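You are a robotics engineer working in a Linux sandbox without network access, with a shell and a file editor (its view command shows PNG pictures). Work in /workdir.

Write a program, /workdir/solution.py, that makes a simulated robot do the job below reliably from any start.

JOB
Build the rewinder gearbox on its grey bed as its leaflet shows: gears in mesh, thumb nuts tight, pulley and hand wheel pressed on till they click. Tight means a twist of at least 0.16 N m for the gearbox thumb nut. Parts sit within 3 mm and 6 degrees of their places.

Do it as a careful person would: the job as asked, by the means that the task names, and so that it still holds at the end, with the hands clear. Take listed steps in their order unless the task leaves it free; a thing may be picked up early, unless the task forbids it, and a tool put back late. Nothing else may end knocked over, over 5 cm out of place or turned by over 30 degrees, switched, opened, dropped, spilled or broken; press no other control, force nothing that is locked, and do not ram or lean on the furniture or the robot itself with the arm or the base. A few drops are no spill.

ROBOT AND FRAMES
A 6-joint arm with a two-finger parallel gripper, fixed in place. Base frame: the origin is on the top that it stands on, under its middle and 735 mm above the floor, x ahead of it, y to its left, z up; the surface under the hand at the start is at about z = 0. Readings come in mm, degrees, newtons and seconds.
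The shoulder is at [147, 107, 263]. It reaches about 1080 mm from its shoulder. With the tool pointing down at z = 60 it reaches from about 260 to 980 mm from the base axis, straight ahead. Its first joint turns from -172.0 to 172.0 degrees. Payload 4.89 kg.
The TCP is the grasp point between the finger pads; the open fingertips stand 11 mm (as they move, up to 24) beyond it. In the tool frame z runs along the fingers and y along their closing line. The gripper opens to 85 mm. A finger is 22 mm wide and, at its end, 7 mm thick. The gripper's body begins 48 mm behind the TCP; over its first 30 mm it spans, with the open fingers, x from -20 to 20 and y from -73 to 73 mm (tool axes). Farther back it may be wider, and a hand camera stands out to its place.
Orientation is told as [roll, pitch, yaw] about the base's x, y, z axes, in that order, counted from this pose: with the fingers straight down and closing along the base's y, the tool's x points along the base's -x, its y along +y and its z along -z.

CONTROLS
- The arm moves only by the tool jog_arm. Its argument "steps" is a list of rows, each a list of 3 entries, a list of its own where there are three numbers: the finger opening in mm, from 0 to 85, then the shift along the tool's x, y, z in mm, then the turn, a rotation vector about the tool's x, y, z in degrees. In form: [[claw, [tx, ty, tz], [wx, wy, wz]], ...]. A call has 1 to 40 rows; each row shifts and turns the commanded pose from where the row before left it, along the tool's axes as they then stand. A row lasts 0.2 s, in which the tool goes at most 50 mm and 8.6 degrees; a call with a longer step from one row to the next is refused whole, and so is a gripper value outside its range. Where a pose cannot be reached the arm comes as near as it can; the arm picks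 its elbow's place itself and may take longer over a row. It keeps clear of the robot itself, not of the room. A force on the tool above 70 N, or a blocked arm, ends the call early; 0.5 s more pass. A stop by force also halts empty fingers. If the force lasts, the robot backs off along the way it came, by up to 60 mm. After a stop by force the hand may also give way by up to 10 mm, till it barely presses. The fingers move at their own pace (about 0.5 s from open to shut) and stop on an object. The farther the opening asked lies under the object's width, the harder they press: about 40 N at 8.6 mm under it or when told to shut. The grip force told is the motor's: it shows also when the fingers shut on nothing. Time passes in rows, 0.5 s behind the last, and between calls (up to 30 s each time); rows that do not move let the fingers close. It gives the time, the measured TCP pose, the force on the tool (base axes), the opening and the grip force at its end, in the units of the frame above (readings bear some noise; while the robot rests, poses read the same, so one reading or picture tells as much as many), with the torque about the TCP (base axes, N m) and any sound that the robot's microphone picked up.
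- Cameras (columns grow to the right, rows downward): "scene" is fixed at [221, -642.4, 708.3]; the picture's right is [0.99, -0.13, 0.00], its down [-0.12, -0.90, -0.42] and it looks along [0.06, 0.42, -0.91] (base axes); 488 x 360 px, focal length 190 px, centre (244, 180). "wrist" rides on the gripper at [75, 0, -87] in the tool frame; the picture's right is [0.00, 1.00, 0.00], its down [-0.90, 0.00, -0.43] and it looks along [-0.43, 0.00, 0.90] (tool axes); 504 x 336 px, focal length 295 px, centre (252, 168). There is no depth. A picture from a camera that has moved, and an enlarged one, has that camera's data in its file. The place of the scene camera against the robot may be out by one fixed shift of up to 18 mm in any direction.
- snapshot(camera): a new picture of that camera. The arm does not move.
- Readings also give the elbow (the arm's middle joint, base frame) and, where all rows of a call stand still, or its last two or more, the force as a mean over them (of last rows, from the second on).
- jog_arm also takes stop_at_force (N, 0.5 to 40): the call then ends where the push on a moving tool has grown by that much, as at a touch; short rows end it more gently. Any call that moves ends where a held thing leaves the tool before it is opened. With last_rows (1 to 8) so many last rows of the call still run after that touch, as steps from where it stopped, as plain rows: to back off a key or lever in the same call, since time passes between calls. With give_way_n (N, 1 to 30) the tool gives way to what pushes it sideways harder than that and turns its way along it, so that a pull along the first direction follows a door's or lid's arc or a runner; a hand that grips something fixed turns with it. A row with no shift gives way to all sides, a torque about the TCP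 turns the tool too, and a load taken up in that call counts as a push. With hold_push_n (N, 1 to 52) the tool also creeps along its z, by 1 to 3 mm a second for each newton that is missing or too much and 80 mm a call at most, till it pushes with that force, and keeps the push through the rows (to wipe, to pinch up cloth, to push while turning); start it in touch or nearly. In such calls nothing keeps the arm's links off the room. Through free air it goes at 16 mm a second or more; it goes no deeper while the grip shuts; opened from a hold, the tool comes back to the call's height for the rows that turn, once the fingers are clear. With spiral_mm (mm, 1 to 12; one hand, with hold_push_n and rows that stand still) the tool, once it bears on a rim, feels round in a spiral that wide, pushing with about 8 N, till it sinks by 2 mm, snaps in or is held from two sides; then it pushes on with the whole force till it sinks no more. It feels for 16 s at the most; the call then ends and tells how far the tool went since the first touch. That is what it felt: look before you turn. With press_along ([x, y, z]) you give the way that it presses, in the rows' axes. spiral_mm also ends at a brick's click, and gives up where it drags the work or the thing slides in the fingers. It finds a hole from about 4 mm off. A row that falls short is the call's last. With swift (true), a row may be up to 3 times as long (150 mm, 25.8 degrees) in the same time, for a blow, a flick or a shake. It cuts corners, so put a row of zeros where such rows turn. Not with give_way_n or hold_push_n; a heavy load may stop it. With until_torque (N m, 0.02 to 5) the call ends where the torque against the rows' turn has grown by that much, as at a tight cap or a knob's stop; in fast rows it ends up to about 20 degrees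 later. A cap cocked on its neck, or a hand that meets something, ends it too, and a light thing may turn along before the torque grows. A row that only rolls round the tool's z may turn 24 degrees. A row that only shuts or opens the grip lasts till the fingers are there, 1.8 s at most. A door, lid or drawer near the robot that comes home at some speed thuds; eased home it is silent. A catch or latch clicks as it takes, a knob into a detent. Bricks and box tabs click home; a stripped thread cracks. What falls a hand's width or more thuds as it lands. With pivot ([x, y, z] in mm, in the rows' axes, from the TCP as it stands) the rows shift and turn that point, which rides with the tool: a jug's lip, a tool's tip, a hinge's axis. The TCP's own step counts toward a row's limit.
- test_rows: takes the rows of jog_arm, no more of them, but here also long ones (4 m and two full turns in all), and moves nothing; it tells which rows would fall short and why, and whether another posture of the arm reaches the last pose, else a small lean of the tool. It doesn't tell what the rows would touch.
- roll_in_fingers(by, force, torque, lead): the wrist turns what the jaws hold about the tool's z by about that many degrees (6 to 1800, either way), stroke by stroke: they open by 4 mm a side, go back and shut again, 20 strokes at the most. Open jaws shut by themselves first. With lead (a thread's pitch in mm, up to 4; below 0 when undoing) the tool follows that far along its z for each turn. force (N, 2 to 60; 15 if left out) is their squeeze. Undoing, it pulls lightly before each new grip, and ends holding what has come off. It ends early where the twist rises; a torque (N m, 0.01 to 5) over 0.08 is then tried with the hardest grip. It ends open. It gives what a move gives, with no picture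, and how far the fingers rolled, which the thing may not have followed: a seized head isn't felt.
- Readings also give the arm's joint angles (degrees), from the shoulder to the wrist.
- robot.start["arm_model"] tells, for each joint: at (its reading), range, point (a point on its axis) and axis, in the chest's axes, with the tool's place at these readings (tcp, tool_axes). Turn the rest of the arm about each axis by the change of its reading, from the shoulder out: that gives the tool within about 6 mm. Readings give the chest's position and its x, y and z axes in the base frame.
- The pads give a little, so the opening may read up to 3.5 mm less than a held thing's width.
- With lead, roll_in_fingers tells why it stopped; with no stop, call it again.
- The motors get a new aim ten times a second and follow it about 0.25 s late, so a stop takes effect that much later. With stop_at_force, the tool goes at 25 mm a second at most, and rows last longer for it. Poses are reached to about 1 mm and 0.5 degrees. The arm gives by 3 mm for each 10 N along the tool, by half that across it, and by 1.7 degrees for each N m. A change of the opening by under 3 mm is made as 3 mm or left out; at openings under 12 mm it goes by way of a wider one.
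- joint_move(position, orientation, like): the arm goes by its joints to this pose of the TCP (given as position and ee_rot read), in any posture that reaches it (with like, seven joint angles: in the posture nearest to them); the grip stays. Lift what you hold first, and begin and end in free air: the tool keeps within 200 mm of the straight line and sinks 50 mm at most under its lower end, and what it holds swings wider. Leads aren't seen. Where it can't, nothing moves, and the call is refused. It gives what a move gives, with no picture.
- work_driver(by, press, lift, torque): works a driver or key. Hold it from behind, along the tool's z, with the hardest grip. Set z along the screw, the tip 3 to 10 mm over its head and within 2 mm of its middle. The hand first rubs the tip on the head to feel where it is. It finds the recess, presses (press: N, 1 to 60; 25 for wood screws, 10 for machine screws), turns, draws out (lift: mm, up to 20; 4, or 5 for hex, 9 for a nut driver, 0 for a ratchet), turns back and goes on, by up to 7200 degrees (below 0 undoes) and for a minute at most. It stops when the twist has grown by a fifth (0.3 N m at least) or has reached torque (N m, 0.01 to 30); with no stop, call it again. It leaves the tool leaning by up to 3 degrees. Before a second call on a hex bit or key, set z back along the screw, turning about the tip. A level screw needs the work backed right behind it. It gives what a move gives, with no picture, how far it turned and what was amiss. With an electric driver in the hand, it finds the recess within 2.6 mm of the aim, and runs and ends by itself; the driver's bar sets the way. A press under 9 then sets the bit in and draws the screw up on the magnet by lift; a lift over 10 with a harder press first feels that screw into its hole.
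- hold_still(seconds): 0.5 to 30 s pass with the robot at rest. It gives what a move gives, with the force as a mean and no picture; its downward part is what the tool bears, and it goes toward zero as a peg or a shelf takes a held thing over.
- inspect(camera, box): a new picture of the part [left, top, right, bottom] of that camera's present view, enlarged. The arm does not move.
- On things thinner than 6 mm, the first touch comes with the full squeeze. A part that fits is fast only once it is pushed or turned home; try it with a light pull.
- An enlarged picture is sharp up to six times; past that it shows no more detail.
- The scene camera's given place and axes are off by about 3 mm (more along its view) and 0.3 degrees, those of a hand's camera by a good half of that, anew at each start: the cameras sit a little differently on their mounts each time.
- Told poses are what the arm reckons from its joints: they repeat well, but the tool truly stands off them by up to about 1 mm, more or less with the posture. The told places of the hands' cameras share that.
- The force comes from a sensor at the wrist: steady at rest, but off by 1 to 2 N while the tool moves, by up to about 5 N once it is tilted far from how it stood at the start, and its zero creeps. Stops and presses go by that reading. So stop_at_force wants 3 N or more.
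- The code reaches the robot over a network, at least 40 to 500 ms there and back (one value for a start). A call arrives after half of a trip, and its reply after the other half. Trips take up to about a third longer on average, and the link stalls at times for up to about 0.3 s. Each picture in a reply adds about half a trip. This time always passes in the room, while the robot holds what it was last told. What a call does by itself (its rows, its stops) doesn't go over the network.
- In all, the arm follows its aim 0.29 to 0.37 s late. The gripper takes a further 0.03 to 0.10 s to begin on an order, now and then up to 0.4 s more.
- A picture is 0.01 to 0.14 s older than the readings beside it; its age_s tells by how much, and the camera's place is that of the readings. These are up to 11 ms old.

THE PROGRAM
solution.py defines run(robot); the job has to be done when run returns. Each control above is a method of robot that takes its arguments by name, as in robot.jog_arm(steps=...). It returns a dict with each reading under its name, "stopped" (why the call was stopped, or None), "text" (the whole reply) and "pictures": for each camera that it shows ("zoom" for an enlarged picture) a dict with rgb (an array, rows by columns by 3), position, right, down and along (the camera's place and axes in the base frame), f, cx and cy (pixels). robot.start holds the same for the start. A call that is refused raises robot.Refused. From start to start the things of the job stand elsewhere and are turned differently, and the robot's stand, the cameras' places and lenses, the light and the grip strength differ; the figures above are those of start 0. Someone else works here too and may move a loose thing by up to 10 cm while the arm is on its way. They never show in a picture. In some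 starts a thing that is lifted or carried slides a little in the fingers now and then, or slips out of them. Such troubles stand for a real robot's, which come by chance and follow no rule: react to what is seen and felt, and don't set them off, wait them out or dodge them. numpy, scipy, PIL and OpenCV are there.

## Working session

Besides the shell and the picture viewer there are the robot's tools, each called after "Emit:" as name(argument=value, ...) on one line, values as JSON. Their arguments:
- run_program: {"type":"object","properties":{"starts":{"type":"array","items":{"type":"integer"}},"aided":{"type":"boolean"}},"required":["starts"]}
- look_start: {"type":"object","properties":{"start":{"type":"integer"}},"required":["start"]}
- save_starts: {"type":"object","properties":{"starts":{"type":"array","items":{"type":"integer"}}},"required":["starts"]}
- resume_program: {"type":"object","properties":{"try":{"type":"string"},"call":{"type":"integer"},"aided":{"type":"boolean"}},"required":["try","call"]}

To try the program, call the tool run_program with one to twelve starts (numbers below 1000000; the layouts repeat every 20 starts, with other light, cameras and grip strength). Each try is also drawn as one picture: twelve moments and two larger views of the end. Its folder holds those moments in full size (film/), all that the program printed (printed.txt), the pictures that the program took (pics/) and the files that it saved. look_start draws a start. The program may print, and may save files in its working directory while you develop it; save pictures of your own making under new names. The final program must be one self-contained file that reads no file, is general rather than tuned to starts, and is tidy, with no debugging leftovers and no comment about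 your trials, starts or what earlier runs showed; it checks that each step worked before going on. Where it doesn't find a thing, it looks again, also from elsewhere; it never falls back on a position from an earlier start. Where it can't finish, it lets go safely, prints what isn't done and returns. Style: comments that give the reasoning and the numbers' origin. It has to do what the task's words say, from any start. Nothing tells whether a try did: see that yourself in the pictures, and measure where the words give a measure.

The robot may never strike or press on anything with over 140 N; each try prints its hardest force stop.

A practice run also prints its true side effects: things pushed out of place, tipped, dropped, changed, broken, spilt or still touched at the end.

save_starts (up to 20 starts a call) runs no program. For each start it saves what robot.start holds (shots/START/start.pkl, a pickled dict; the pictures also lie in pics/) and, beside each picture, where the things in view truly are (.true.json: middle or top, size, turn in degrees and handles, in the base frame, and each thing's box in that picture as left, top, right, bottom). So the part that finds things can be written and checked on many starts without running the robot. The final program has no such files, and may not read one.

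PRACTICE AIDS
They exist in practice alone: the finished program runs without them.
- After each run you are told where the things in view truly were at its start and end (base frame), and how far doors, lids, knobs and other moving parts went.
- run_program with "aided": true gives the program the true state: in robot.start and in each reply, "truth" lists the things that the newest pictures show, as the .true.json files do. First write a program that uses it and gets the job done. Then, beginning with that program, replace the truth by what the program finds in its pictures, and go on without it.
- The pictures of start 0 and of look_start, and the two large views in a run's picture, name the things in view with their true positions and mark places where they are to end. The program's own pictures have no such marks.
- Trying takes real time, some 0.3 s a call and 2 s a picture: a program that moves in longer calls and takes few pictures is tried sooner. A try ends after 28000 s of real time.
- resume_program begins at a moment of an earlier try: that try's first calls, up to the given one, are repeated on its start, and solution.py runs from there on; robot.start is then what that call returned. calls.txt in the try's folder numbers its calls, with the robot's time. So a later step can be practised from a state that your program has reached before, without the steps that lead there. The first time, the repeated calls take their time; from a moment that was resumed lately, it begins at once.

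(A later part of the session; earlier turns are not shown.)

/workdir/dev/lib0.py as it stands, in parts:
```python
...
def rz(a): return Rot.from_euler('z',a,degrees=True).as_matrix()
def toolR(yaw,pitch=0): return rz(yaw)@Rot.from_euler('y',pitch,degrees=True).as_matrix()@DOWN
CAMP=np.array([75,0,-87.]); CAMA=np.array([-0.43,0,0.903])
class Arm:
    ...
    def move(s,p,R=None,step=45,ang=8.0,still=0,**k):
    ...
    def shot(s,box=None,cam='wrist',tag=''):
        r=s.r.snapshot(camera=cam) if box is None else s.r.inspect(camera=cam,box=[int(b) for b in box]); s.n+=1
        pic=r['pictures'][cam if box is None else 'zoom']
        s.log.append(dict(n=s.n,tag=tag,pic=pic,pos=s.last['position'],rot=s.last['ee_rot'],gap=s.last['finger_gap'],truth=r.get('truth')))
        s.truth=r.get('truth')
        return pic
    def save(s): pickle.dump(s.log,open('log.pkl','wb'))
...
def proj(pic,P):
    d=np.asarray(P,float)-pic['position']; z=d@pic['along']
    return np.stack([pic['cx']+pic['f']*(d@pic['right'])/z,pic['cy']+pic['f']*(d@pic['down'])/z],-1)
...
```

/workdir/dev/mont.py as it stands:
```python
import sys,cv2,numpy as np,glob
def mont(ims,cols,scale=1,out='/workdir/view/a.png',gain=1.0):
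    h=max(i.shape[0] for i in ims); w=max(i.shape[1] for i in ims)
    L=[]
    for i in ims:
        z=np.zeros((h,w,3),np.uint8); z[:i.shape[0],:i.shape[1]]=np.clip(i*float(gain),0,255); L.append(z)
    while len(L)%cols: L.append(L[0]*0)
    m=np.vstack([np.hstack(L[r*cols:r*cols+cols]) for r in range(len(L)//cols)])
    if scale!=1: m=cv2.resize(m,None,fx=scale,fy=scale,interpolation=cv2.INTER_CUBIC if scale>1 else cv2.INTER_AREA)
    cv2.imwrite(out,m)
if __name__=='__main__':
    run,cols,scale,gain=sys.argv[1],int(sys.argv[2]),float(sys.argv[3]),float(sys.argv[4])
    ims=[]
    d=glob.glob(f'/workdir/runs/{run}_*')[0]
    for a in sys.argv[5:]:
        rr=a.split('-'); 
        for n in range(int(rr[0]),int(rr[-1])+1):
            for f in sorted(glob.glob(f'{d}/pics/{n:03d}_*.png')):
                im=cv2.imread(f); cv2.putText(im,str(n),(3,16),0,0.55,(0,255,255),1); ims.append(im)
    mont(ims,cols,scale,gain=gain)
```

View /workdir/view/a.png

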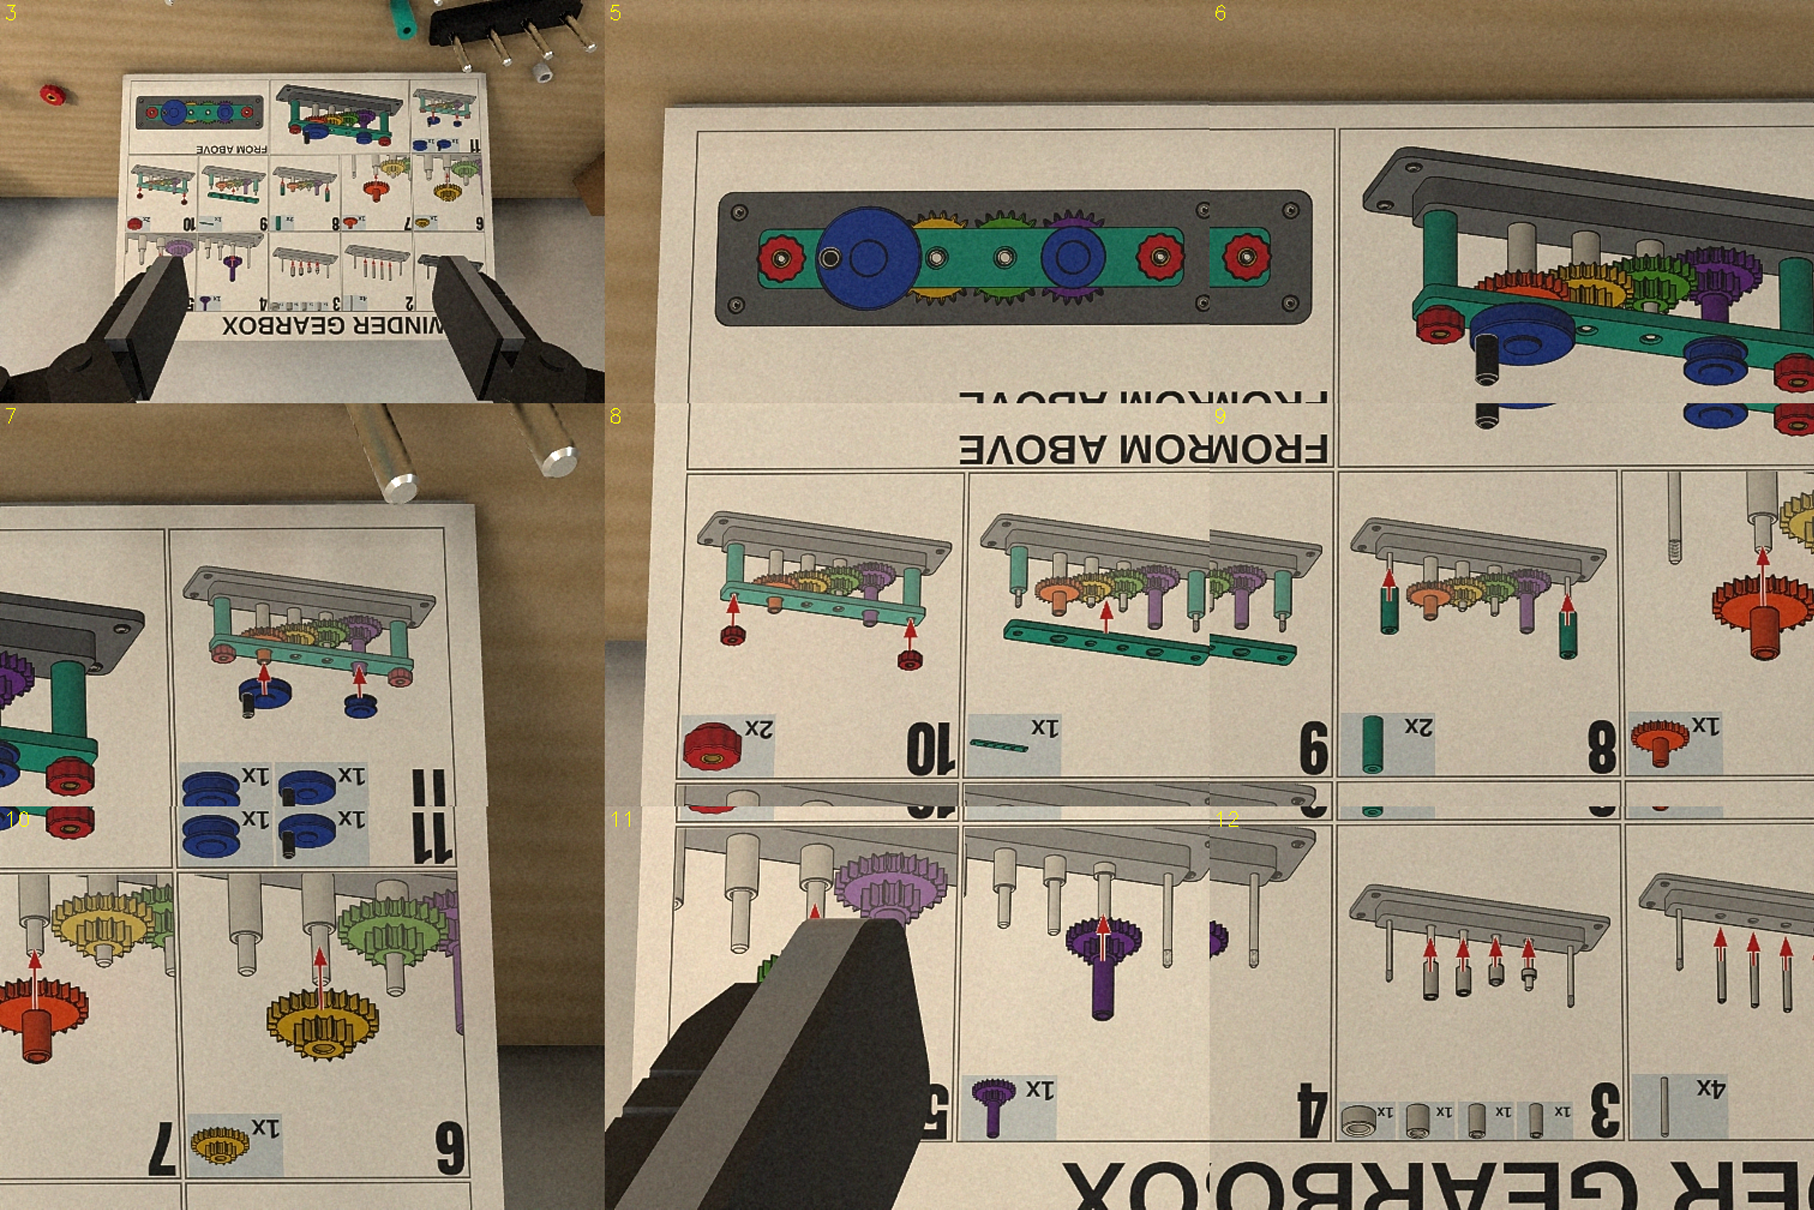

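```bash
cd /workdir; cat dev/lib0.py - > solution.py <<'EOF'
def look(a,P,half,tag,pic=None):
    R=a.R; 
    c=a.p+R@CAMP
    pic=dict(position=c,right=R@[0,1,0],down=R@[-0.903,0,-0.43],along=R@CAMA,f=294.8,cx=252,cy=168)
    uv=proj(pic,P); d=(np.array(P)-c)@pic['along']; h=max(28,half*294.8/d)
    x0=np.clip(uv[0]-1.5*h,0,504-3*h); y0=np.clip(uv[1]-h,0,336-2*h)
    return a.shot([x0,y0,x0+3*h,y0+2*h],tag=tag)
def run(robot):
    a=Arm(robot)
    a.move(np.array([480,-400,380]),toolR(-45))
    P=dict(purple=[510,-517,31,40],green=[311,-219,10,30],long=[340,-133,14,20],orange=[267,-120,16,32],short=[378,-185,4,14],cover=[297,-461,4,90],pillar=[640,-498,25,30],yellow=[678,-551,10,30],nut=[700,-454,7,18],pulley=[838,-594,7,22],wheel=[746,-612,19,36])
    for k,v in P.items():
        p=np.array(v[:3],float)
        yaw=-45 if k not in('cover',) else 64
        if k in('long','orange','short','green'): yaw=-135
        R=toolR(yaw); fw=rz(yaw)@[1,0,0]
        z=100 if k!='cover' else 140
        a.move(np.array([p[0],p[1],z])+fw*65,R,still=2)
        look(a,p,v[3],k+'_top')
        a.move(np.array([p[0],p[1],z])-fw*90,R,still=2)
        look(a,p,v[3],k+'_side')
    a.move(np.array([560,-350,150]),toolR(-135),still=2)
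    a.shot(tag='bed')
    a.save()
EOF
```

```text
(no output)
```

Emit:
run_program(starts=[5], aided=true)

```text
start 5: the program crashed; ended at 44 s after 39 calls; force stops 0; side effects: none; picture: runs/005_start5/film.png
truly, at the start (base frame, mm): purple gear wheel middle [510.0, -517.0, 31.0], turned -162.0 degrees; green gear wheel middle [311.0, -219.0, 10.0], turned -60.0 degrees; long gear spacer middle [340.0, -133.0, 14.0], turned -26.0 degrees; yellow gear wheel middle [678.0, -551.0, 10.0], turned 117.0 degrees; extra long gear spacer middle [394.0, -267.0, 19.0], turned -45.0 degrees; orange gear wheel middle [267.0, -120.0, 16.0], turned 31.0 degrees; cover pillar middle [640.0, -498.0, 25.0], turned -40.0 degrees; cover pillar middle [524.0, -241.0, 25.0], turned 66.0 degrees; gearbox cover middle [297.0, -461.0, 4.0], turned -26.0 degrees; gearbox thumb nut middle [700.0, -454.0, 7.0], turned 53.0 degrees; gearbox thumb nut middle [879.0, -448.0, 7.0], turned -88.0 degrees; belt pulley middle [838.0, -594.0, 7.0], turned 106.0 degrees; hand wheel middle [746.0, -612.0, 19.0], turned 2.0 degrees; gearbox leaflet middle [711.0, -184.0, 133.0], turned -45.0 degrees
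truly, at the end (base frame, mm): short gear spacer middle [378.0, -185.0, 4.0], turned -69.0 degrees; purple gear wheel middle [510.0, -517.0, 31.0], turned -162.0 degrees; steel shaft middle [442.0, -148.0, 40.0], turned -33.0 degrees; green gear wheel middle [311.0, -219.0, 10.0], turned -60.0 degrees; steel shaft middle [471.0, -166.0, 40.0], turned -33.0 degrees; long gear spacer middle [340.0, -133.0, 14.0], turned -26.0 degrees; yellow gear wheel middle [678.0, -551.0, 10.0], turned 117.0 degrees; steel shaft middle [499.0, -185.0, 40.0], turned -33.0 degrees; extra long gear spacer middle [394.0, -267.0, 19.0], turned -45.0 degrees; orange gear wheel middle [231.0, -56.0, 16.0], turned 32.0 degrees; cover pillar middle [640.0, -498.0, 25.0], turned -40.0 degrees; cover pillar middle [524.0, -241.0, 25.0], turned 66.0 degrees; gearbox cover middle [297.0, -461.0, 4.0], turned -26.0 degrees; gearbox thumb nut middle [700.0, -454.0, 7.0], turned 53.0 degrees; gearbox thumb nut middle [879.0, -448.0, 7.0], turned -88.0 degrees; belt pulley middle [838.0, -594.0, 7.0], turned 106.0 degrees
er); short by 20.0 mm and 8.0 degrees)
joints allow a turn about the tool's z of: [0.0, -350.0]
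chest position: [0.0, -0.1, 263.1]
chest axes: [[1.0, 0.0, 0.0], [0.0, 1.0, 0.0], [0.0, 0.0, 1.0]]
move 36 [ 636.4 -390.4  100. ] err [-276.76   70.56   26.7 ] [ -1.99  -0.96 164.19] F [-0.1, 0.6, 0.2] gap 85.2 
clock: 42.2
position: [359.6, -319.8, 126.7]
ee_rot: [-1.5, 0.3, 119.2]
contact_force: [-0.1, 0.6, 0.2]
wrist_torque: [-0.08, -0.01, -0.01]
finger_gap: 85.2
finger_force: 0.1
joint angles: [-65.6, 10.5, 0.0, 132.4, 143.1, 88.4, 175.2]
elbow: [97.9, -67.9, 681.0]
out of reach, approached as far as the arm can: row 1 (row 1: joint 6 at its end (1 is at the shoulder); short by 14.0 mm and 8.0 degrees)
joints allow a turn about the tool's z of: [0.0, -350.0]
chest position: [0.0, -0.1, 263.1]
chest axes: [[1.0, 0.0, 0.0], [0.0, 1.0, 0.0], [0.0, 0.0, 1.0]]
move 38 [ 884. -640.  100.] err [-523.86  319.56   26.6 ] [ -2.08  -0.85 164.19] F [0.1, 0.0, 0.3] gap 85.2 
clock: 43.6
position: [360.1, -320.4, 126.6]
ee_rot: [-1.5, 0.4, 119.2]
contact_force: [0.1, 0.0, 0.3]
wrist_torque: [-0.03, 0.02, -0.01]
finger_gap: 85.2
finger_force: 0.1
joint angles: [-65.5, 10.6, 0.0, 132.3, 143.1, 88.4, 175.2]
elbow: [98.9, -67.8, 681.0]
out of reach, approached as far as the arm can: row 1 (row 1: joint 6 at its end (1 is at the shoulder); short by 29.0 mm and 8.0 degrees)
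joints allow a turn about the tool's z of: [0.0, -350.0]
chest position: [0.0, -0.1, 263.1]
chest axes: [[1.0, 0.0, 0.0], [0.0, 1.0, 0.0], [0.0, 0.0, 1.0]]
Traceback (most recent call last):
  File "solution.py", line 72, in run
    look(a,p,v[3],k+'_top')
    ~~~~^^^^^^^^^^^^^^^^^^^
  File "solution.py", line 60, in look
    return a.shot([x0,y0,x0+3*h,y0+2*h],tag=tag)
           ~~~~~~^^^^^^^^^^^^^^^^^^^^^^^^^^^^^^^
  File "solution.py", line 38, in shot
    r=s.r.snapshot(camera=cam) if box is None else s.r.inspect(camera=cam,box=[int(b) for b in box]); s.n+=1
                                                   ~~~~~~~~~~~^^^^^^^^^^^^^^^^^^^^^^^^^^^^^^^^^^^^^^
Refused: -248 is not a number from 0 to 504
```

```bash
cd /workdir; grep -E "^move" runs/005_start5/printed.txt | head -16; ls runs/005_start5/pics | grep png | tr '\n' ' '; python3 dev/mont.py 005 4 1 1.5 1-32
```

```text
move 1 [ 480 -400  380] err [ 0.1  0.1 -0.5] [ 0.35 -0.21  0.1 ] F [0.2, -0.1, 0.0] gap 85.2 
move 2 [ 556. -563.  100.] err [ 0.24  0.56 -1.  ] [ 0.14 -0.14  0.1 ] F [-0.4, 0.0, 0.2] gap 85.2 
move 4 [ 446.4 -453.4  100. ] err [ 0.14  0.36 -0.6 ] [ 0.14 -0.14  0.1 ] F [0.3, -0.7, -0.5] gap 85.2 
move 6 [ 265. -265.  100.] err [ 0.26  0.26 -0.7 ] [ 0.07  0.07 -0.2 ] F [0.1, -0.7, -0.7] gap 85.2 
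move 8 [ 374.6 -155.4  100. ] err [ 0.46  0.36 -0.5 ] [ 0.07  0.07 -0.2 ] F [-0.3, -0.5, -0.5] gap 85.2 
move 10 [ 294. -179.  100.] err [ 1.06  0.76 -0.1 ] [ 0.07  0.07 -0.2 ] F [0.1, -0.1, -0.1] gap 85.2 
move 12 [403.6 -69.4 100. ] err [-0.04  1.06 -0.5 ] [ 0.07  0.07 -0.2 ] F [-0.3, -0.6, 0.2] gap 85.2 
move 14 [ 221. -166.  100.] err [72.86 39.06 -1.1 ] [ 0.14 -0.   -0.2 ] F [0.5, 0.1, 0.0] gap 85.2 
move 16 [330.6 -56.4 100. ] err [-35.24 -66.34  -1.1 ] [ 0.07  0.07 -0.2 ] F [-0.3, -0.6, 0.0] gap 85.2 
move 18 [ 332. -231.  100.] err [0.56 0.26 0.7 ] [-0.21 -0.21  0.3 ] F [-0.3, -0.2, -0.2] gap 85.2 
move 20 [ 441.6 -121.4  100. ] err [0.66 0.96 0.7 ] [-0.21 -0.21  0.3 ] F [-0.4, -0.7, 0.1] gap 85.2 
move 22 [ 325.5 -402.6  140. ] err [ 41.81 100.08 -13.8 ] [-0.2  -0.11 57.9 ] F [0.2, 0.2, -0.3] gap 85.2 
move 24 [ 257.5 -541.9  140. ] err [102.65 228.29 -13.1 ] [-0.08 -0.52 56.3 ] F [0.1, 0.1, 0.3] gap 85.2 
move 26 [ 686. -544.  100.] err [-325.36  229.26   26.9 ] [ -0.55  -0.24 165.2 ] F [0.0, -0.1, 0.4] gap 85.2 
move 28 [ 576.4 -434.4  100. ] err [-216.76  118.86   26.9 ] [ -1.04  -0.79 164.7 ] F [0.2, -0.5, 0.0] gap 85.2 
move 30 [ 724. -597.  100.] err [-364.56  280.16   26.8 ] [ -1.04  -0.79 164.7 ] F [-0.2, -0.7, 0.3] gap 85.2 
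000_scene.png 000_wrist.png 004_zoom.png 006_zoom.png 009_zoom.png 011_zoom.png 013_zoom.png 016_zoom.png 018_zoom.png 020_zoom.png 023_zoom.png 025_zoom.png 028_zoom.png 030_zoom.png 032_zoom.png 034_zoom.png 037_zoom.png 039_zoom.png 041_zoom.png 043_zoom.png 
```

View /workdir/view/a.png

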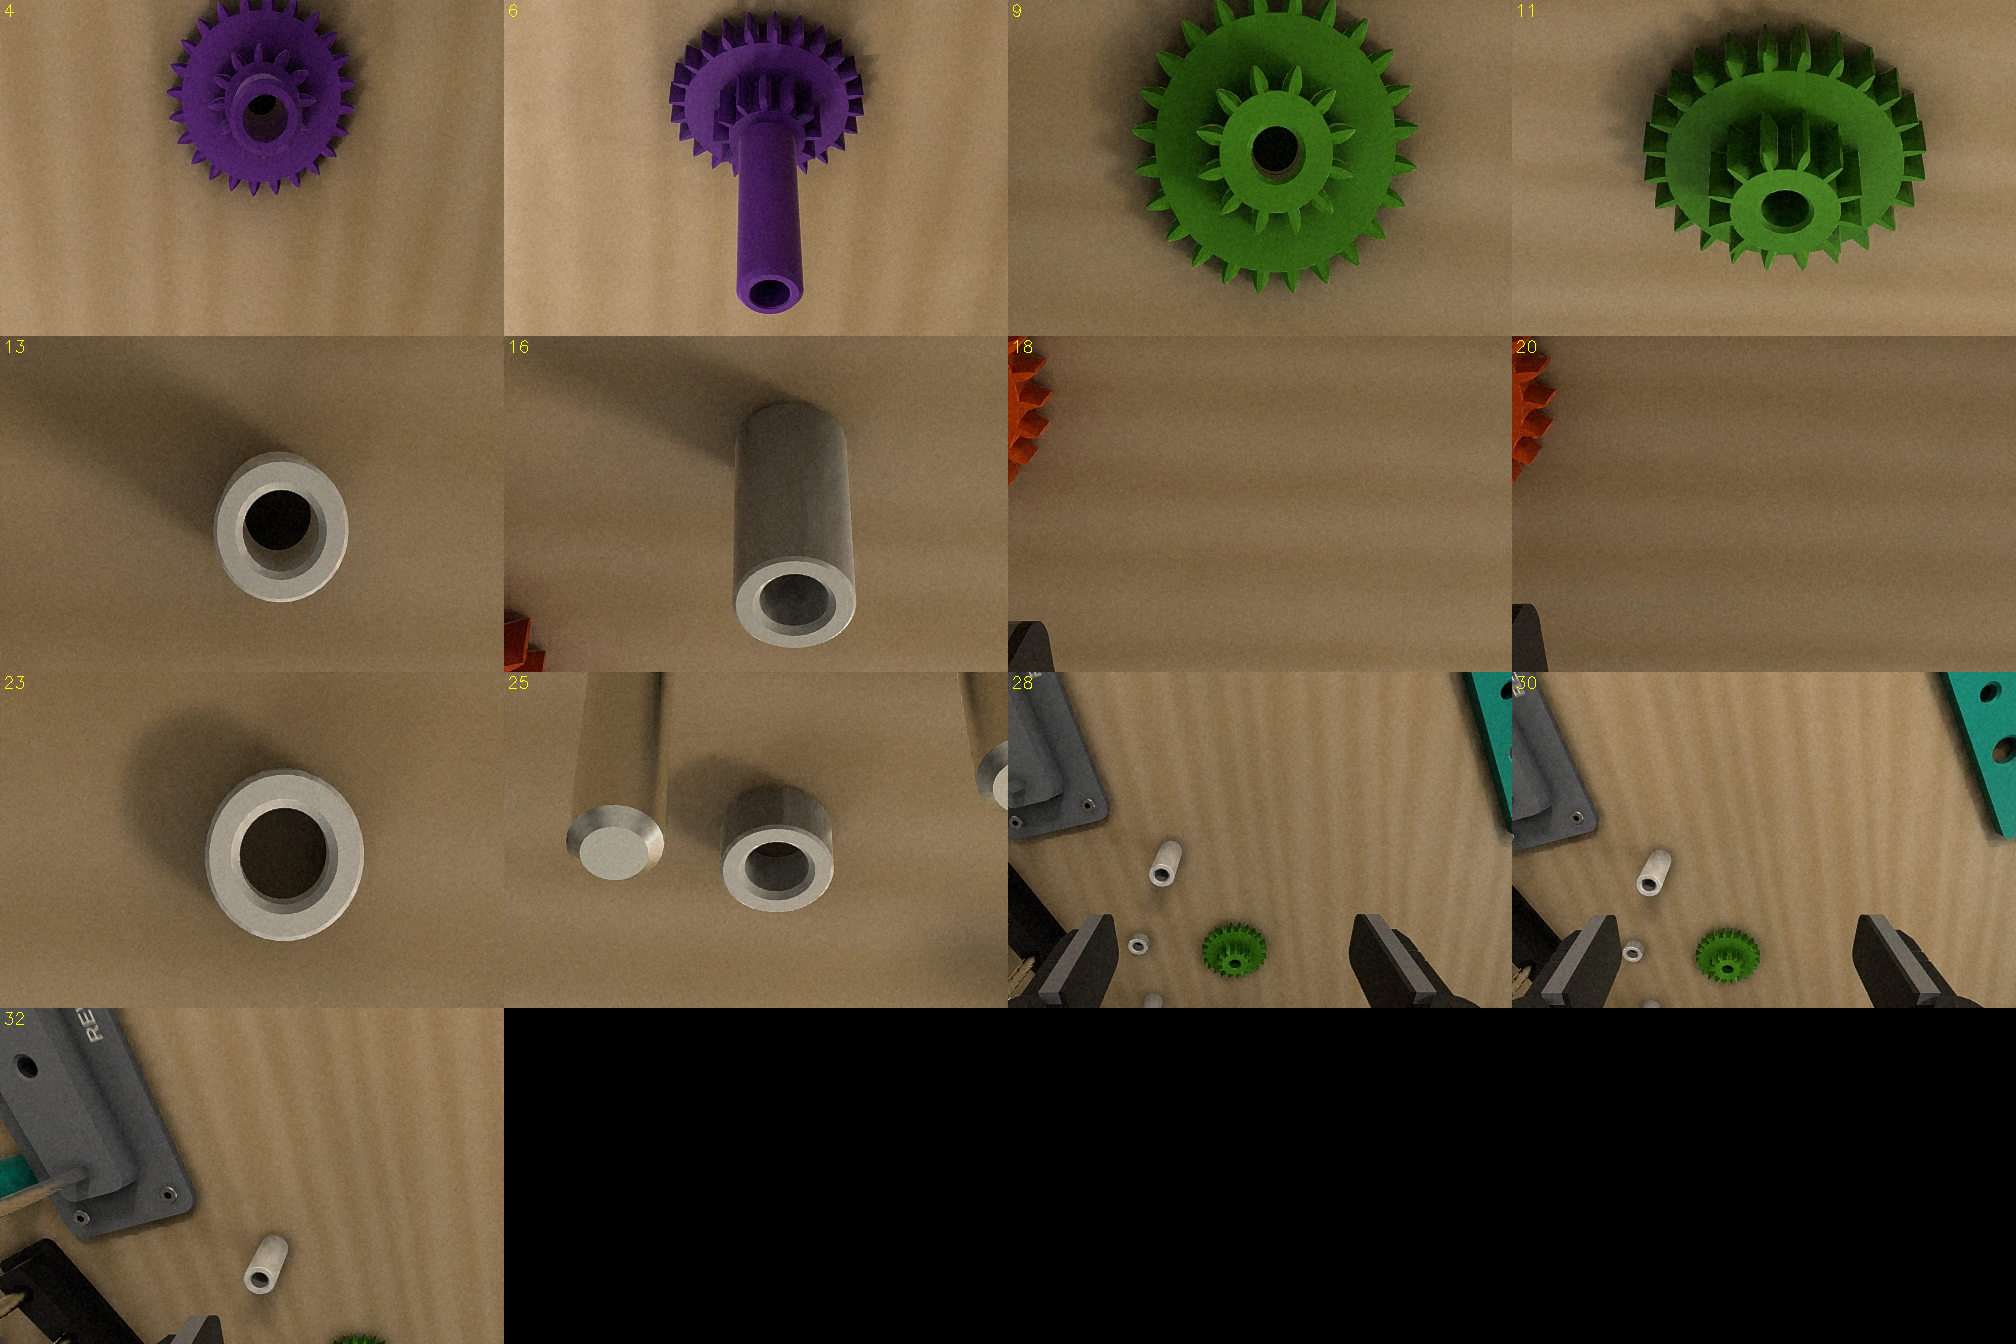

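```bash
cd /workdir; grep -A12 -E "^move 14" runs/005_start5/printed.txt | head -16; python3 - <<'EOF'
import pickle,numpy as np
for i in (0,5,9,15,16):
    s=pickle.load(open(f'shots/{i}/start.pkl','rb')); print(i,s['arm_model'])
EOF
```

```text
move 14 [ 221. -166.  100.] err [72.86 39.06 -1.1 ] [ 0.14 -0.   -0.2 ] F [0.5, 0.1, 0.0] gap 85.2 
clock: 21.7
position: [293.9, -126.9, 98.9]
ee_rot: [-0.1, 0.1, -135.2]
contact_force: [0.5, 0.1, 0.0]
wrist_torque: [-0.01, 0.07, -0.01]
finger_gap: 85.2
finger_force: 0.1
joint angles: [-58.8, -8.2, 0.0, 159.1, 150.8, 89.9, 76.3]
elbow: [35.0, 56.0, 684.0]
out of reach, approached as far as the arm can: row 4 (row 4: the arm would meet the robot's body; short by 40.0 mm and 0.0 degrees)
joints allow a turn about the tool's z of: [90.0, -250.0]
chest position: [0.0, -0.1, 263.1]
0 {'at': [-38.86, 14.7, 0.0, 97.5, 112.22, 89.9, -38.74], 'range': [[-170.0, 170.0], [-95.0, 112.0], [0.0, 0.0], [2.0, 164.0], [-66.0, 273.0], [-170.0, 170.0], [-175.0, 175.0]], 'point': [[60.0, 0.0, 0.0], [146.6, 107.5, 0.0], [146.6, 107.5, 0.0], [148.4, -62.2, 411.1], [431.0, -289.9, 263.0], [510.7, -191.0, 263.0], [588.7, -253.6, 163.0]], 'axis': [[0.0, 0.0, 1.0], [0.6274, 0.7787, 0.0], [0.0, 0.0, 0.0], [0.6274, 0.7787, 0.0], [-0.6274, -0.7787, 0.0], [-0.7787, 0.6274, -0.0003], [0.0014, 0.0012, -1.0]], 'slides': [False, False, False, False, False, False, False], 'tcp': [588.9, -253.5, 21.0], 'tool_axes': [[-1.0, 0.002, -0.0013], [0.002, 1.0, 0.0012], [0.0014, 0.0012, -1.0]]}
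5 {'at': [-9.4, 10.67, 0.0, 88.67, 99.34, 90.0, -9.43], 'range': [[-170.0, 170.0], [-95.0, 112.0], [0.0, 0.0], [2.0, 164.0], [-66.0, 273.0], [-170.0, 170.0], [-175.0, 175.0]], 'point': [[60.0, 0.0, 0.0], [82.5, 136.1, 0.0], [82.5, 136.1, 0.0], [138.8, -6.0, 417.7], [520.4, -69.1, 354.0], [541.2, 56.2, 354.0], [639.8, 39.8, 254.1]], 'axis': [[0.0, 0.0, 1.0], [0.1633, 0.9866, 0.0], [0.0, 0.0, 0.0], [0.1633, 0.9866, 0.0], [-0.1633, -0.9866, 0.0], [-0.9866, 0.1633, 0.0], [0.0, -0.0001, -1.0]], 'slides': [False, False, False, False, False, False, False], 'tcp': [639.8, 39.8, 112.0], 'tool_axes': [[-1.0, -0.0005, 0.0], [-0.0005, 1.0, -0.0001], [0.0, -0.0001, -1.0]]}
9 {'at': [-77.62, -5.49, 0.0, 105.4, 99.89, 89.97, -77.63], 'range': [[-170.0, 170.0], [-95.0, 112.0], [0.0, 0.0], [2.0, 164.0], [-66.0, 273.0], [-170.0, 170.0], [-175.0, 175.0]], 'point': [[60.0, 0.0, 0.0], [194.8, 29.6, 0.0], [194.8, 29.6, 0.0], [58.1, 41.2, 423.1], [140.9, -336.0, 355.6], [265.0, -308.7, 355.6], [286.4, -406.4, 255.6]], 'axis': [[0.0, 0.0, 1.0], [0.9767, 0.2144, 0.0], [0.0, 0.0, 0.0], [0.9767, 0.2144, 0.0], [-0.9767, -0.2144, 0.0], [-0.2144, 0.9767, 0.0002], [0.0004, 0.0004, -1.0]], 'slides': [False, False, False, False, False, False, False], 'tcp': [286.5, -406.3, 113.6], 'tool_axes': [[-1.0, -0.0001, -0.0004], [-0.0001, 1.0, 0.0004], [0.0004, 0.0004, -1.0]]}
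15 {'at': [-55.91, 13.03, 0.0, 96.41, 109.46, 90.01, -55.93], 'range': [[-170.0, 170.0], [-95.0, 112.0], [0.0, 0.0], [2.0, 164.0], [-66.0, 273.0], [-170.0, 170.0], [-175.0, 175.0]], 'point': [[60.0, 0.0, 0.0], [174.3, 77.3, 0.0], [174.3, 77.3, 0.0], [119.5, -75.4, 414.1], [326.7, -381.6, 283.7], [431.9, -310.4, 283.7], [487.9, -393.3, 183.7]], 'axis': [[0.0, 0.0, 1.0], [0.8282, 0.5605, 0.0], [0.0, 0.0, 0.0], [0.8282, 0.5605, 0.0], [-0.8282, -0.5605, 0.0], [-0.5605, 0.8282, -0.0004], [0.0, -0.0005, -1.0]], 'slides': [False, False, False, False, False, False, False], 'tcp': [487.9, -393.3, 41.7], 'tool_axes': [[-1.0, -0.0003, 0.0], [-0.0003, 1.0, -0.0005], [0.0, -0.0005, -1.0]]}
16 {'at': [-64.68, 0.39, 0.0, 112.17, 112.65, 90.02, -64.7], 'range': [[-170.0, 170.0], [-95.0, 112.0], [0.0, 0.0], [2.0, 164.0], [-66.0, 273.0], [-170.0, 170.0], [-175.0, 175.0]], 'point': [[60.0, 0.0, 0.0], [184.7, 59.0, 0.0], [184.7, 59.0, 0.0], [67.6, 0.4, 425.0], [222.4, -326.9, 274.7], [337.2, -272.5, 274.7], [380.0, -363.1, 174.8]], 'axis': [[0.0, 0.0, 1.0], [0.9039, 0.4277, 0.0], [0.0, 0.0, 0.0], [0.9039, 0.4277, 0.0], [-0.9039, -0.4277, 0.0], [-0.4277, 0.9039, -0.0016], [0.0004, -0.0016, -1.0]], 'slides': [False, False, False, False, False, False, False], 'tcp': [380.1, -363.3, 32.8], 'tool_axes': [[-1.0, -0.0004, -0.0004], [-0.0004, 1.0, -0.0016], [0.0004, -0.0016, -1.0]]}
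```

```bash
cd /workdir; grep -A12 -E "^move 16" runs/005_start5/printed.txt | grep "out of"; python3 -c "import matplotlib; print(matplotlib.__version__)"; cat > dev/plotlay.py <<'EOF'
import json,numpy as np,cv2,pickle
COL={'purple':(160,30,130),'green':(30,160,30),'yellow':(0,200,220),'orange':(0,100,255),'steel':(90,90,90),'pillar':(160,160,0),'cover':(160,160,0),'nut':(0,0,220),'pulley':(220,80,0),'hand':(220,0,0),'spacer':(150,150,150),'leaflet':(0,0,0),'rack':(0,0,0)}
def draw(things,title,extra=None):
    im=np.full((480,400,3),255,np.uint8); s=0.33
    P=lambda x,y:(int(30+x*s),int(200-y*s))
    for r in (200,266,920): cv2.circle(im,P(60,0),int(r*s),(200,200,200),1)
    for t in things:
        c=[v for k,v in COL.items() if k in t['name']][0]
        x,y,_=t['centre']; a,b,_=t['size']
        if a==b: cv2.circle(im,P(x,y),max(1,int(a/2*s)),c,-1)
        else:
            w=np.radians(t['yaw']); u=np.array([np.cos(w),np.sin(w)]); v=np.array([-u[1],u[0]])
            cv2.polylines(im,[np.array([P(*(np.array([x,y])+i*u*a/2+j*v*b/2)) for i,j in((1,1),(1,-1),(-1,-1),(-1,1))])],True,c,1)
    if extra is not None: cv2.drawMarker(im,P(*extra[:2]),(255,0,255),0,10)
    cv2.putText(im,title,(5,20),0,0.7,(0,0,0),2); cv2.rectangle(im,(0,0),(399,479),(0,0,0))
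    return im
if __name__=='__main__':
    from mont import mont
    ims=[]
    for i in range(20):
        th=[]
        for c in ['scene','wrist']: th+=json.load(open(f'/workdir/shots/{i}/pics/000_{c}.true.json'))['things']
        ims.append(draw(th,str(i),pickle.load(open(f'/workdir/shots/{i}/start.pkl','rb'))['position']))
    mont(ims,5,0.9)
EOF
python3 dev/plotlay.py
```

```text
out of reach, approached as far as the arm can: row 1 (row 1: the arm would meet the robot's body; short by 35.0 mm and 0.0 degrees)Traceback (most recent call last):
  File "<string>", line 1, in <module>
    import matplotlib; print(matplotlib.__version__)
    ^^^^^^^^^^^^^^^^^
ModuleNotFoundError: No module named 'matplotlib'
```

View /workdir/view/a.png

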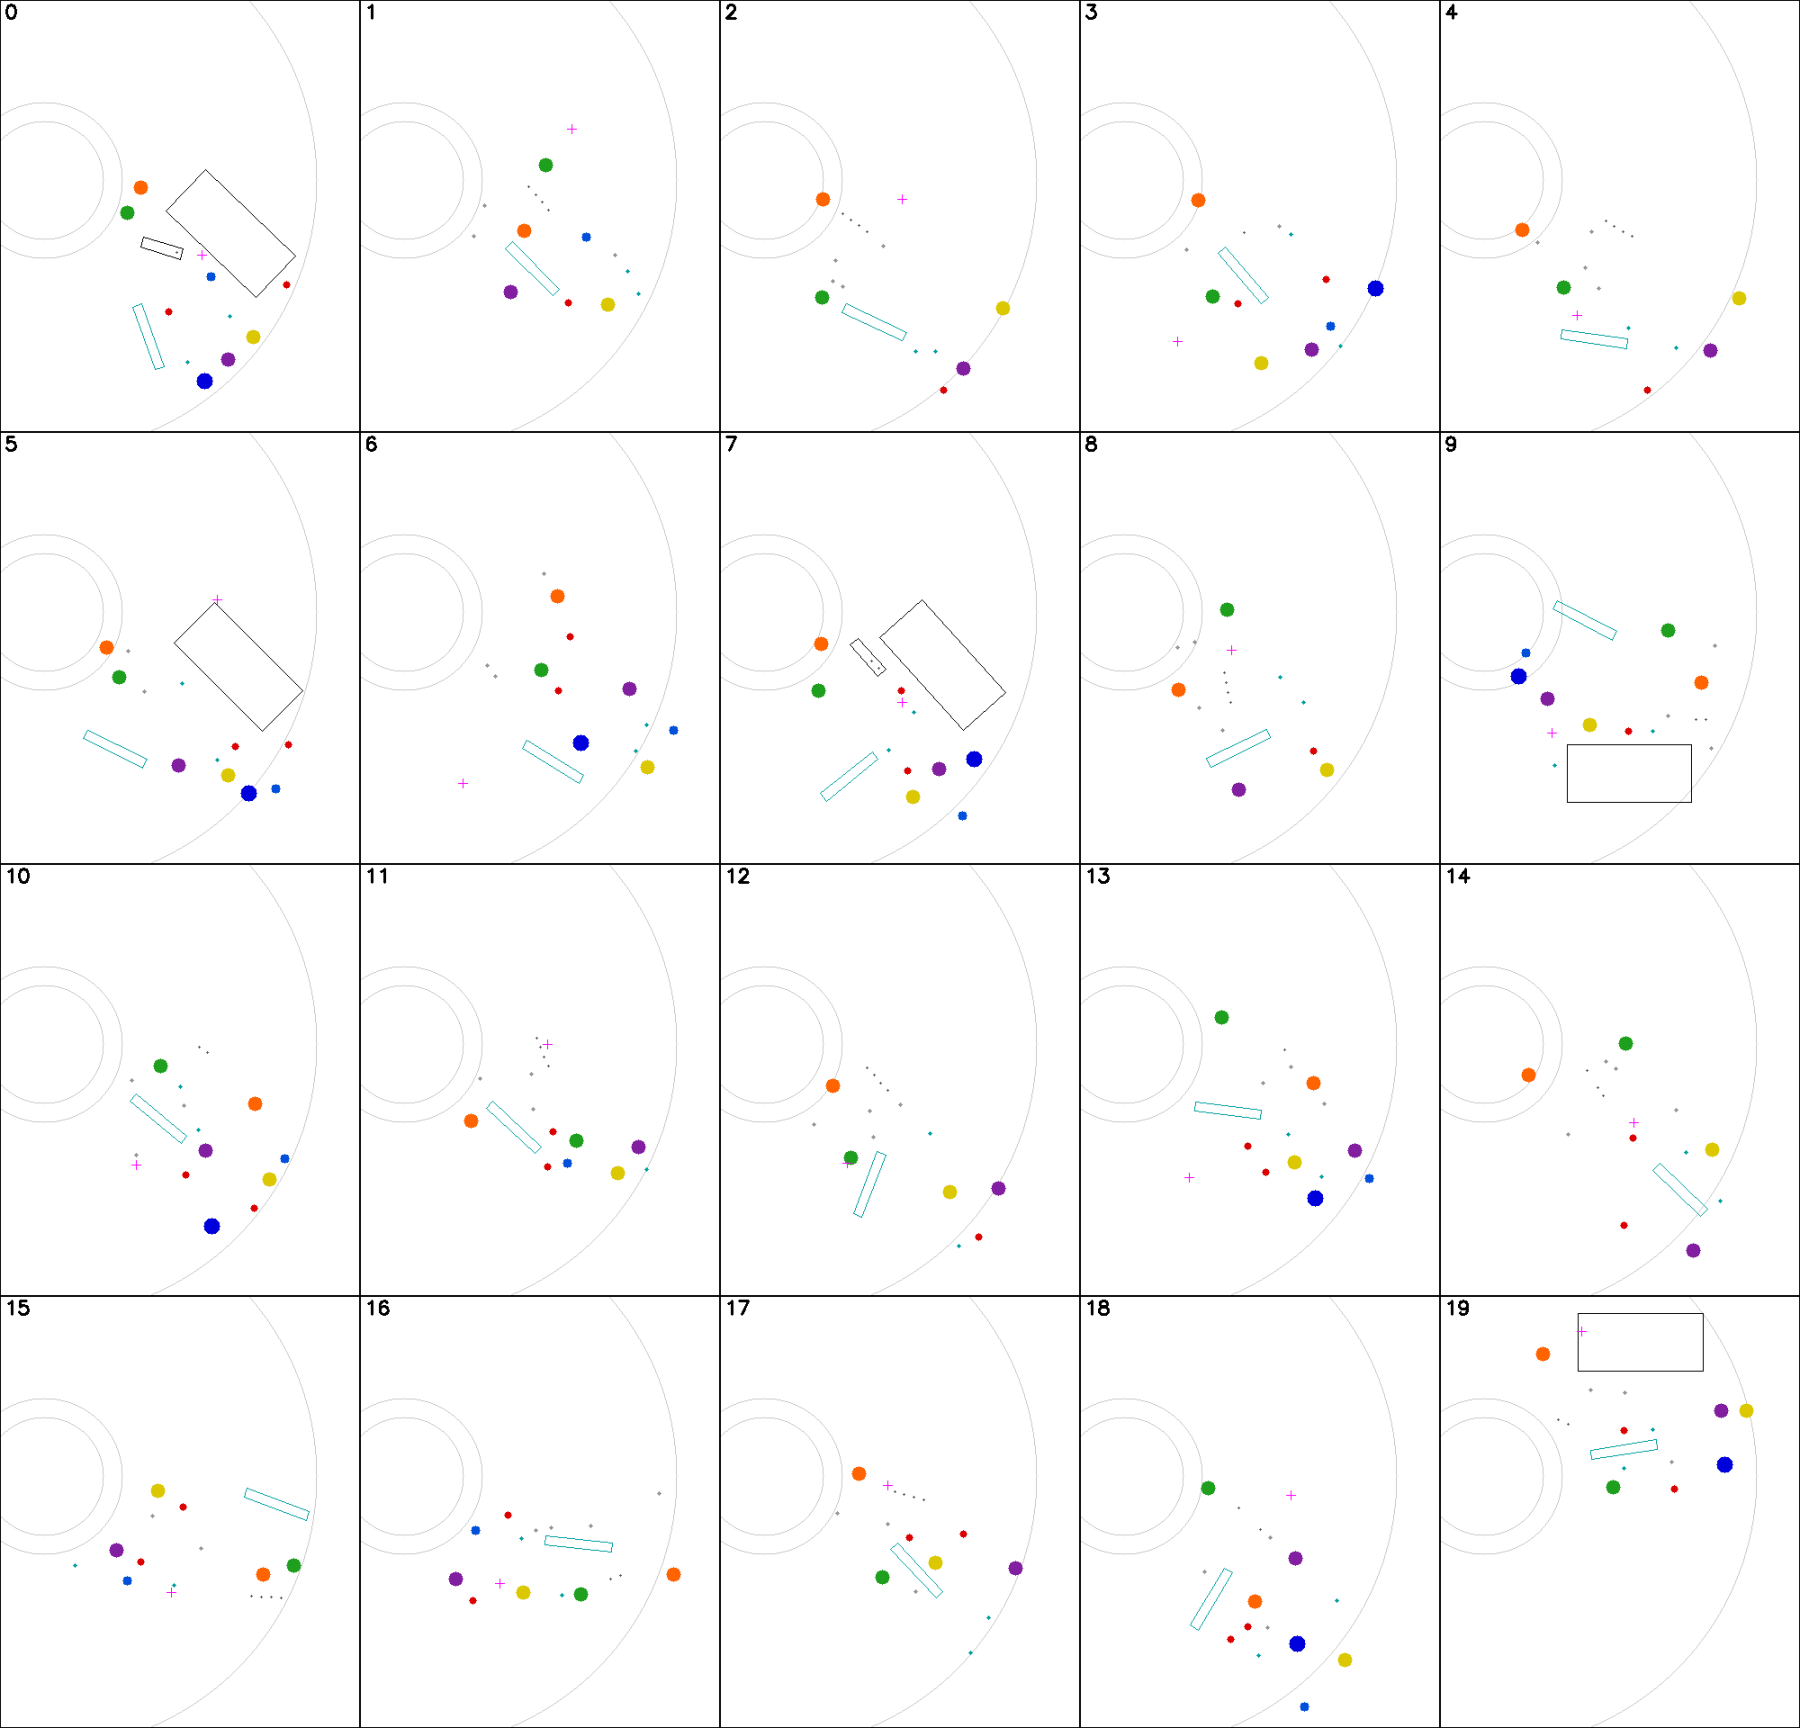

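```bash
cd /workdir; cat dev/lib0.py - > solution.py <<'EOF'
def look(a,P,half,tag,pic=None):
    R=a.R; 
    c=a.p+R@CAMP
    pic=dict(position=c,right=R@[0,1,0],down=R@[-0.903,0,-0.43],along=R@CAMA,f=294.8,cx=252,cy=168)
    uv=proj(pic,P); d=(np.array(P)-c)@pic['along']; h=min(168,max(28,half*294.8/d))
    x0=np.clip(uv[0]-1.5*h,0,504-3*h); y0=np.clip(uv[1]-h,0,336-2*h)
    return a.shot([x0,y0,x0+3*h,y0+2*h],tag=tag)
def probe(a,p0,R,p1,n=36):
    rows=[]
    w=Rot.from_matrix(a.R.T@R).as_rotvec(degrees=True)
    rows.append([85,(a.R.T@(p0-a.p)).tolist(),w.tolist()])
    for i in range(n): rows.append([85,(R.T@(p1-p0)/n).tolist(),[0,0,0]])
    r=a.r.test_rows(steps=rows)
    return r
def run(robot):
    a=Arm(robot)
    a.move(np.array([480,-400,380]),toolR(-45))
    first=True
    for az in (-20,-75):
      for z in (10,110):
        for dy,pitch in ((0,0),(-90,0),(90,0),(-170,0),(0,20),(0,-20)):
            e=rz(az)@[1,0,0]; o=np.array([60,0,z])
            R=toolR(az+dy,pitch)
            r=probe(a,o+e*420,R,o+e*60)
            if first: print(r); first=False
            print(az,z,dy,pitch,'in:',r['text'][:230].replace('\n',' | '))
    for z in (10,110,200):
        for pitch in (0,-15,-30):
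            az=-40; e=rz(az)@[1,0,0]; o=np.array([60,0,z]); R=toolR(az,pitch)
            r=probe(a,o+e*800,R,o+e*1160)
            print(az,z,pitch,'out:',r['text'][:330].replace('\n',' | '))
    P=dict(cover=[297,-461,4,90],pillar=[640,-498,25,30],yellow=[678,-551,10,30],nut=[700,-454,7,18],wheel=[746,-612,19,36],pulley=[838,-594,7,22],orange=[267,-120,16,32])
    for k,v in P.items():
        p=np.array(v[:3],float)
        yaw={'cover':-116,'wheel':-135,'pulley':-135,'orange':-190}.get(k,-45)
        R=toolR(yaw); fw=rz(yaw)@[1,0,0]
        z=100 if k!='cover' else 140
        if k=='pulley': p0=np.array([-50,50,0])
        elif k=='wheel': p0=np.array([-20,20,0])
        elif k=='orange': p0=np.array([120,0,0]); a.move(np.array([500,-400,130]),toolR(-150))
        else: p0=0
        a.move(np.array([p[0],p[1],z])+fw*45+p0,R,still=2)
        look(a,p,v[3],k+'_top')
        if k=='orange': break
        a.move(np.array([p[0],p[1],z])-fw*70+p0,R,still=2)
        look(a,p,v[3],k+'_side')
    a.move(np.array([560,-390,150]),toolR(-135),still=2)
    a.shot(tag='bed')
    a.save()
EOF
```

```text
(no output)
```

Emit:
run_program(starts=[5])

```text
start 5: the program ran to its end; ended at 51 s after 63 calls; force stops 0; side effects: none; picture: runs/006_start5/film.png
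truly, at the start (base frame, mm): purple gear wheel middle [510.0, -517.0, 31.0], turned -162.0 degrees; green gear wheel middle [311.0, -219.0, 10.0], turned -60.0 degrees; long gear spacer middle [340.0, -133.0, 14.0], turned -26.0 degrees; yellow gear wheel middle [678.0, -551.0, 10.0], turned 117.0 degrees; extra long gear spacer middle [394.0, -267.0, 19.0], turned -45.0 degrees; orange gear wheel middle [267.0, -120.0, 16.0], turned 31.0 degrees; cover pillar middle [640.0, -498.0, 25.0], turned -40.0 degrees; cover pillar middle [524.0, -241.0, 25.0], turned 66.0 degrees; gearbox cover middle [297.0, -461.0, 4.0], turned -26.0 degrees; gearbox thumb nut middle [700.0, -454.0, 7.0], turned 53.0 degrees; gearbox thumb nut middle [879.0, -448.0, 7.0], turned -88.0 degrees; belt pulley middle [838.0, -594.0, 7.0], turned 106.0 degrees; hand wheel middle [746.0, -612.0, 19.0], turned 2.0 degrees; gearbox leaflet middle [711.0, -184.0, 133.0], turned -45.0 degrees
truly, at the end (base frame, mm): purple gear wheel middle [510.0, -517.0, 31.0], turned -162.0 degrees; green gear wheel middle [311.0, -219.0, 10.0], turned -60.0 degrees; long gear spacer middle [340.0, -133.0, 14.0], turned -26.0 degrees; yellow gear wheel middle [678.0, -551.0, 10.0], turned 117.0 degrees; extra long gear spacer middle [394.0, -267.0, 19.0], turned -45.0 degrees; orange gear wheel middle [267.0, -120.0, 16.0], turned 31.0 degrees; cover pillar middle [640.0, -498.0, 25.0], turned -40.0 degrees; cover pillar middle [524.0, -241.0, 25.0], turned 66.0 degrees; gearbox cover middle [297.0, -461.0, 4.0], turned -26.0 degrees; gearbox thumb nut middle [700.0, -454.0, 7.0], turned 53.0 degrees; gearbox thumb nut middle [879.0, -448.0, 7.0], turned -88.0 degrees; belt pulley middle [838.0,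 -594.0, 7.0], turned 106.0 degrees; hand wheel middle [746.0, -612.0, 19.0], turned 2.0 degrees; gearbox leaflet middle [711.0, -184.0, 133.0], turned -45.0 degrees; shaft rack middle [456.0, -157.0, 10.0], turned -33.0 degrees; black lead plug middle [863.0, -656.0, 6.0], turned -45.0 degrees
rom here)
-40 110 -30 out: would fall short: row 25, 26, 27, 28, 29, 30, 31, 32, 33, 34, 35, 36, 37 (row 25: joint 3 at its end (1 is at the shoulder); short by 6.0 mm and 0.0 degrees; no clear posture reaches the last pose from here)
-40 200 0 out: would fall short: row 13, 14, 15, 16, 17, 18, 19, 20, 21, 22, 23, 24, 25, 26, 27, 28, 29, 30, 31, 32, 33, 34, 35, 36, 37 (row 13: joint 3 at its end (1 is at the shoulder); short by 11.0 mm and 0.0 degrees; no clear posture reaches the last pose from here)
-40 200 -15 out: would fall short: row 19, 20, 21, 22, 23, 24, 25, 26, 27, 28, 29, 30, 31, 32, 33, 34, 35, 36, 37 (row 19: joint 3 at its end (1 is at the shoulder); short by 6.0 mm and 0.0 degrees; no clear posture reaches the last pose from here)
-40 200 -30 out: would fall short: row 25, 26, 27, 28, 29, 30, 31, 32, 33, 34, 35, 36, 37 (row 25: joint 3 at its end (1 is at the shoulder); short by 11.0 mm and 0.0 degrees; no clear posture reaches the last pose from here)
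move 2 [ 277.3 -501.4  140. ] err [ 0.63  0.15 -0.9 ] [0.04 0.09 0.1 ] F [0.7, 0.0, -0.3] gap 85.2 
move 4 [ 327.7 -398.1  140. ] err [ 0.31  0.08 -0.6 ] [0.04 0.09 0.1 ] F [-0.1, -0.3, -0.6] gap 85.2 
move 6 [ 671.8 -529.8  100. ] err [ 0.48  0.72 -0.5 ] [-0.    0.28  0.2 ] F [-0.5, -0.3, -0.3] gap 85.2 
move 8 [ 590.5 -448.5  100. ] err [ 0.3  0.3 -0.6] [-0.07  0.07  0.1 ] F [0.0, -0.3, -0.2] gap 85.2 
move 10 [ 709.8 -582.8  100. ] err [ 0.38  0.42 -0.5 ] [-0.    0.14  0.1 ] F [-0.3, 0.2, 0.0] gap 85.2 
move 12 [ 628.5 -501.5  100. ] err [ 0.2  0.1 -0.1] [-0.07  0.07  0.1 ] F [-0.3, -0.3, -0.7] gap 85.2 
move 14 [ 731.8 -485.8  100. ] err [ 0.38  0.72 -0.6 ] [-0.    0.14  0.2 ] F [-0.5, -0.3, -0.1] gap 85.2 
move 16 [ 650.5 -404.5  100. ] err [ 0.1  0.6 -0.6] [-0.07  0.07  0.1 ] F [0.4, -0.4, -0.1] gap 85.2 
move 18 [ 694.2 -623.8  100. ] err [ 0.42  0.22 -0.9 ] [0.14 0.14 0.  ] F [0.1, -0.3, -0.3] gap 85.2 
move 20 [ 775.5 -542.5  100. ] err [ 0.2  0.1 -0.7] [0.14 0.14 0.1 ] F [0.0, 0.0, -0.2] gap 85.2 
move 22 [ 756.2 -575.8  100. ] err [ 0.02  0.62 -0.4 ] [0.14 0.14 0.1 ] F [0.1, 0.6, 0.4] gap 85.2 
move 24 [ 837.5 -494.5  100. ] err [ 0.3  0.1 -0.9] [0.14 0.14 0.1 ] F [-0.3, -0.3, -0.1] gap 85.2 
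move 26 [ 500 -400  130] err [ 0.2 -0.1 -0.2] [ 0.01 -0.22  0.1 ] F [0.2, -0.1, -0.3] gap 85.2 
move 27 [ 342.7 -112.2  100. ] err [ 0.22 -0.21 -0.9 ] [-0.02 -0.1  -0.1 ] F [-0.4, -0.6, -0.3] gap 85.2 
move 29 [ 560 -390  150] err [-0.1  0.  -0.5] [0.21 0.21 0.2 ] F [-0.5, 0.0, -0.2] gap 85.2
```

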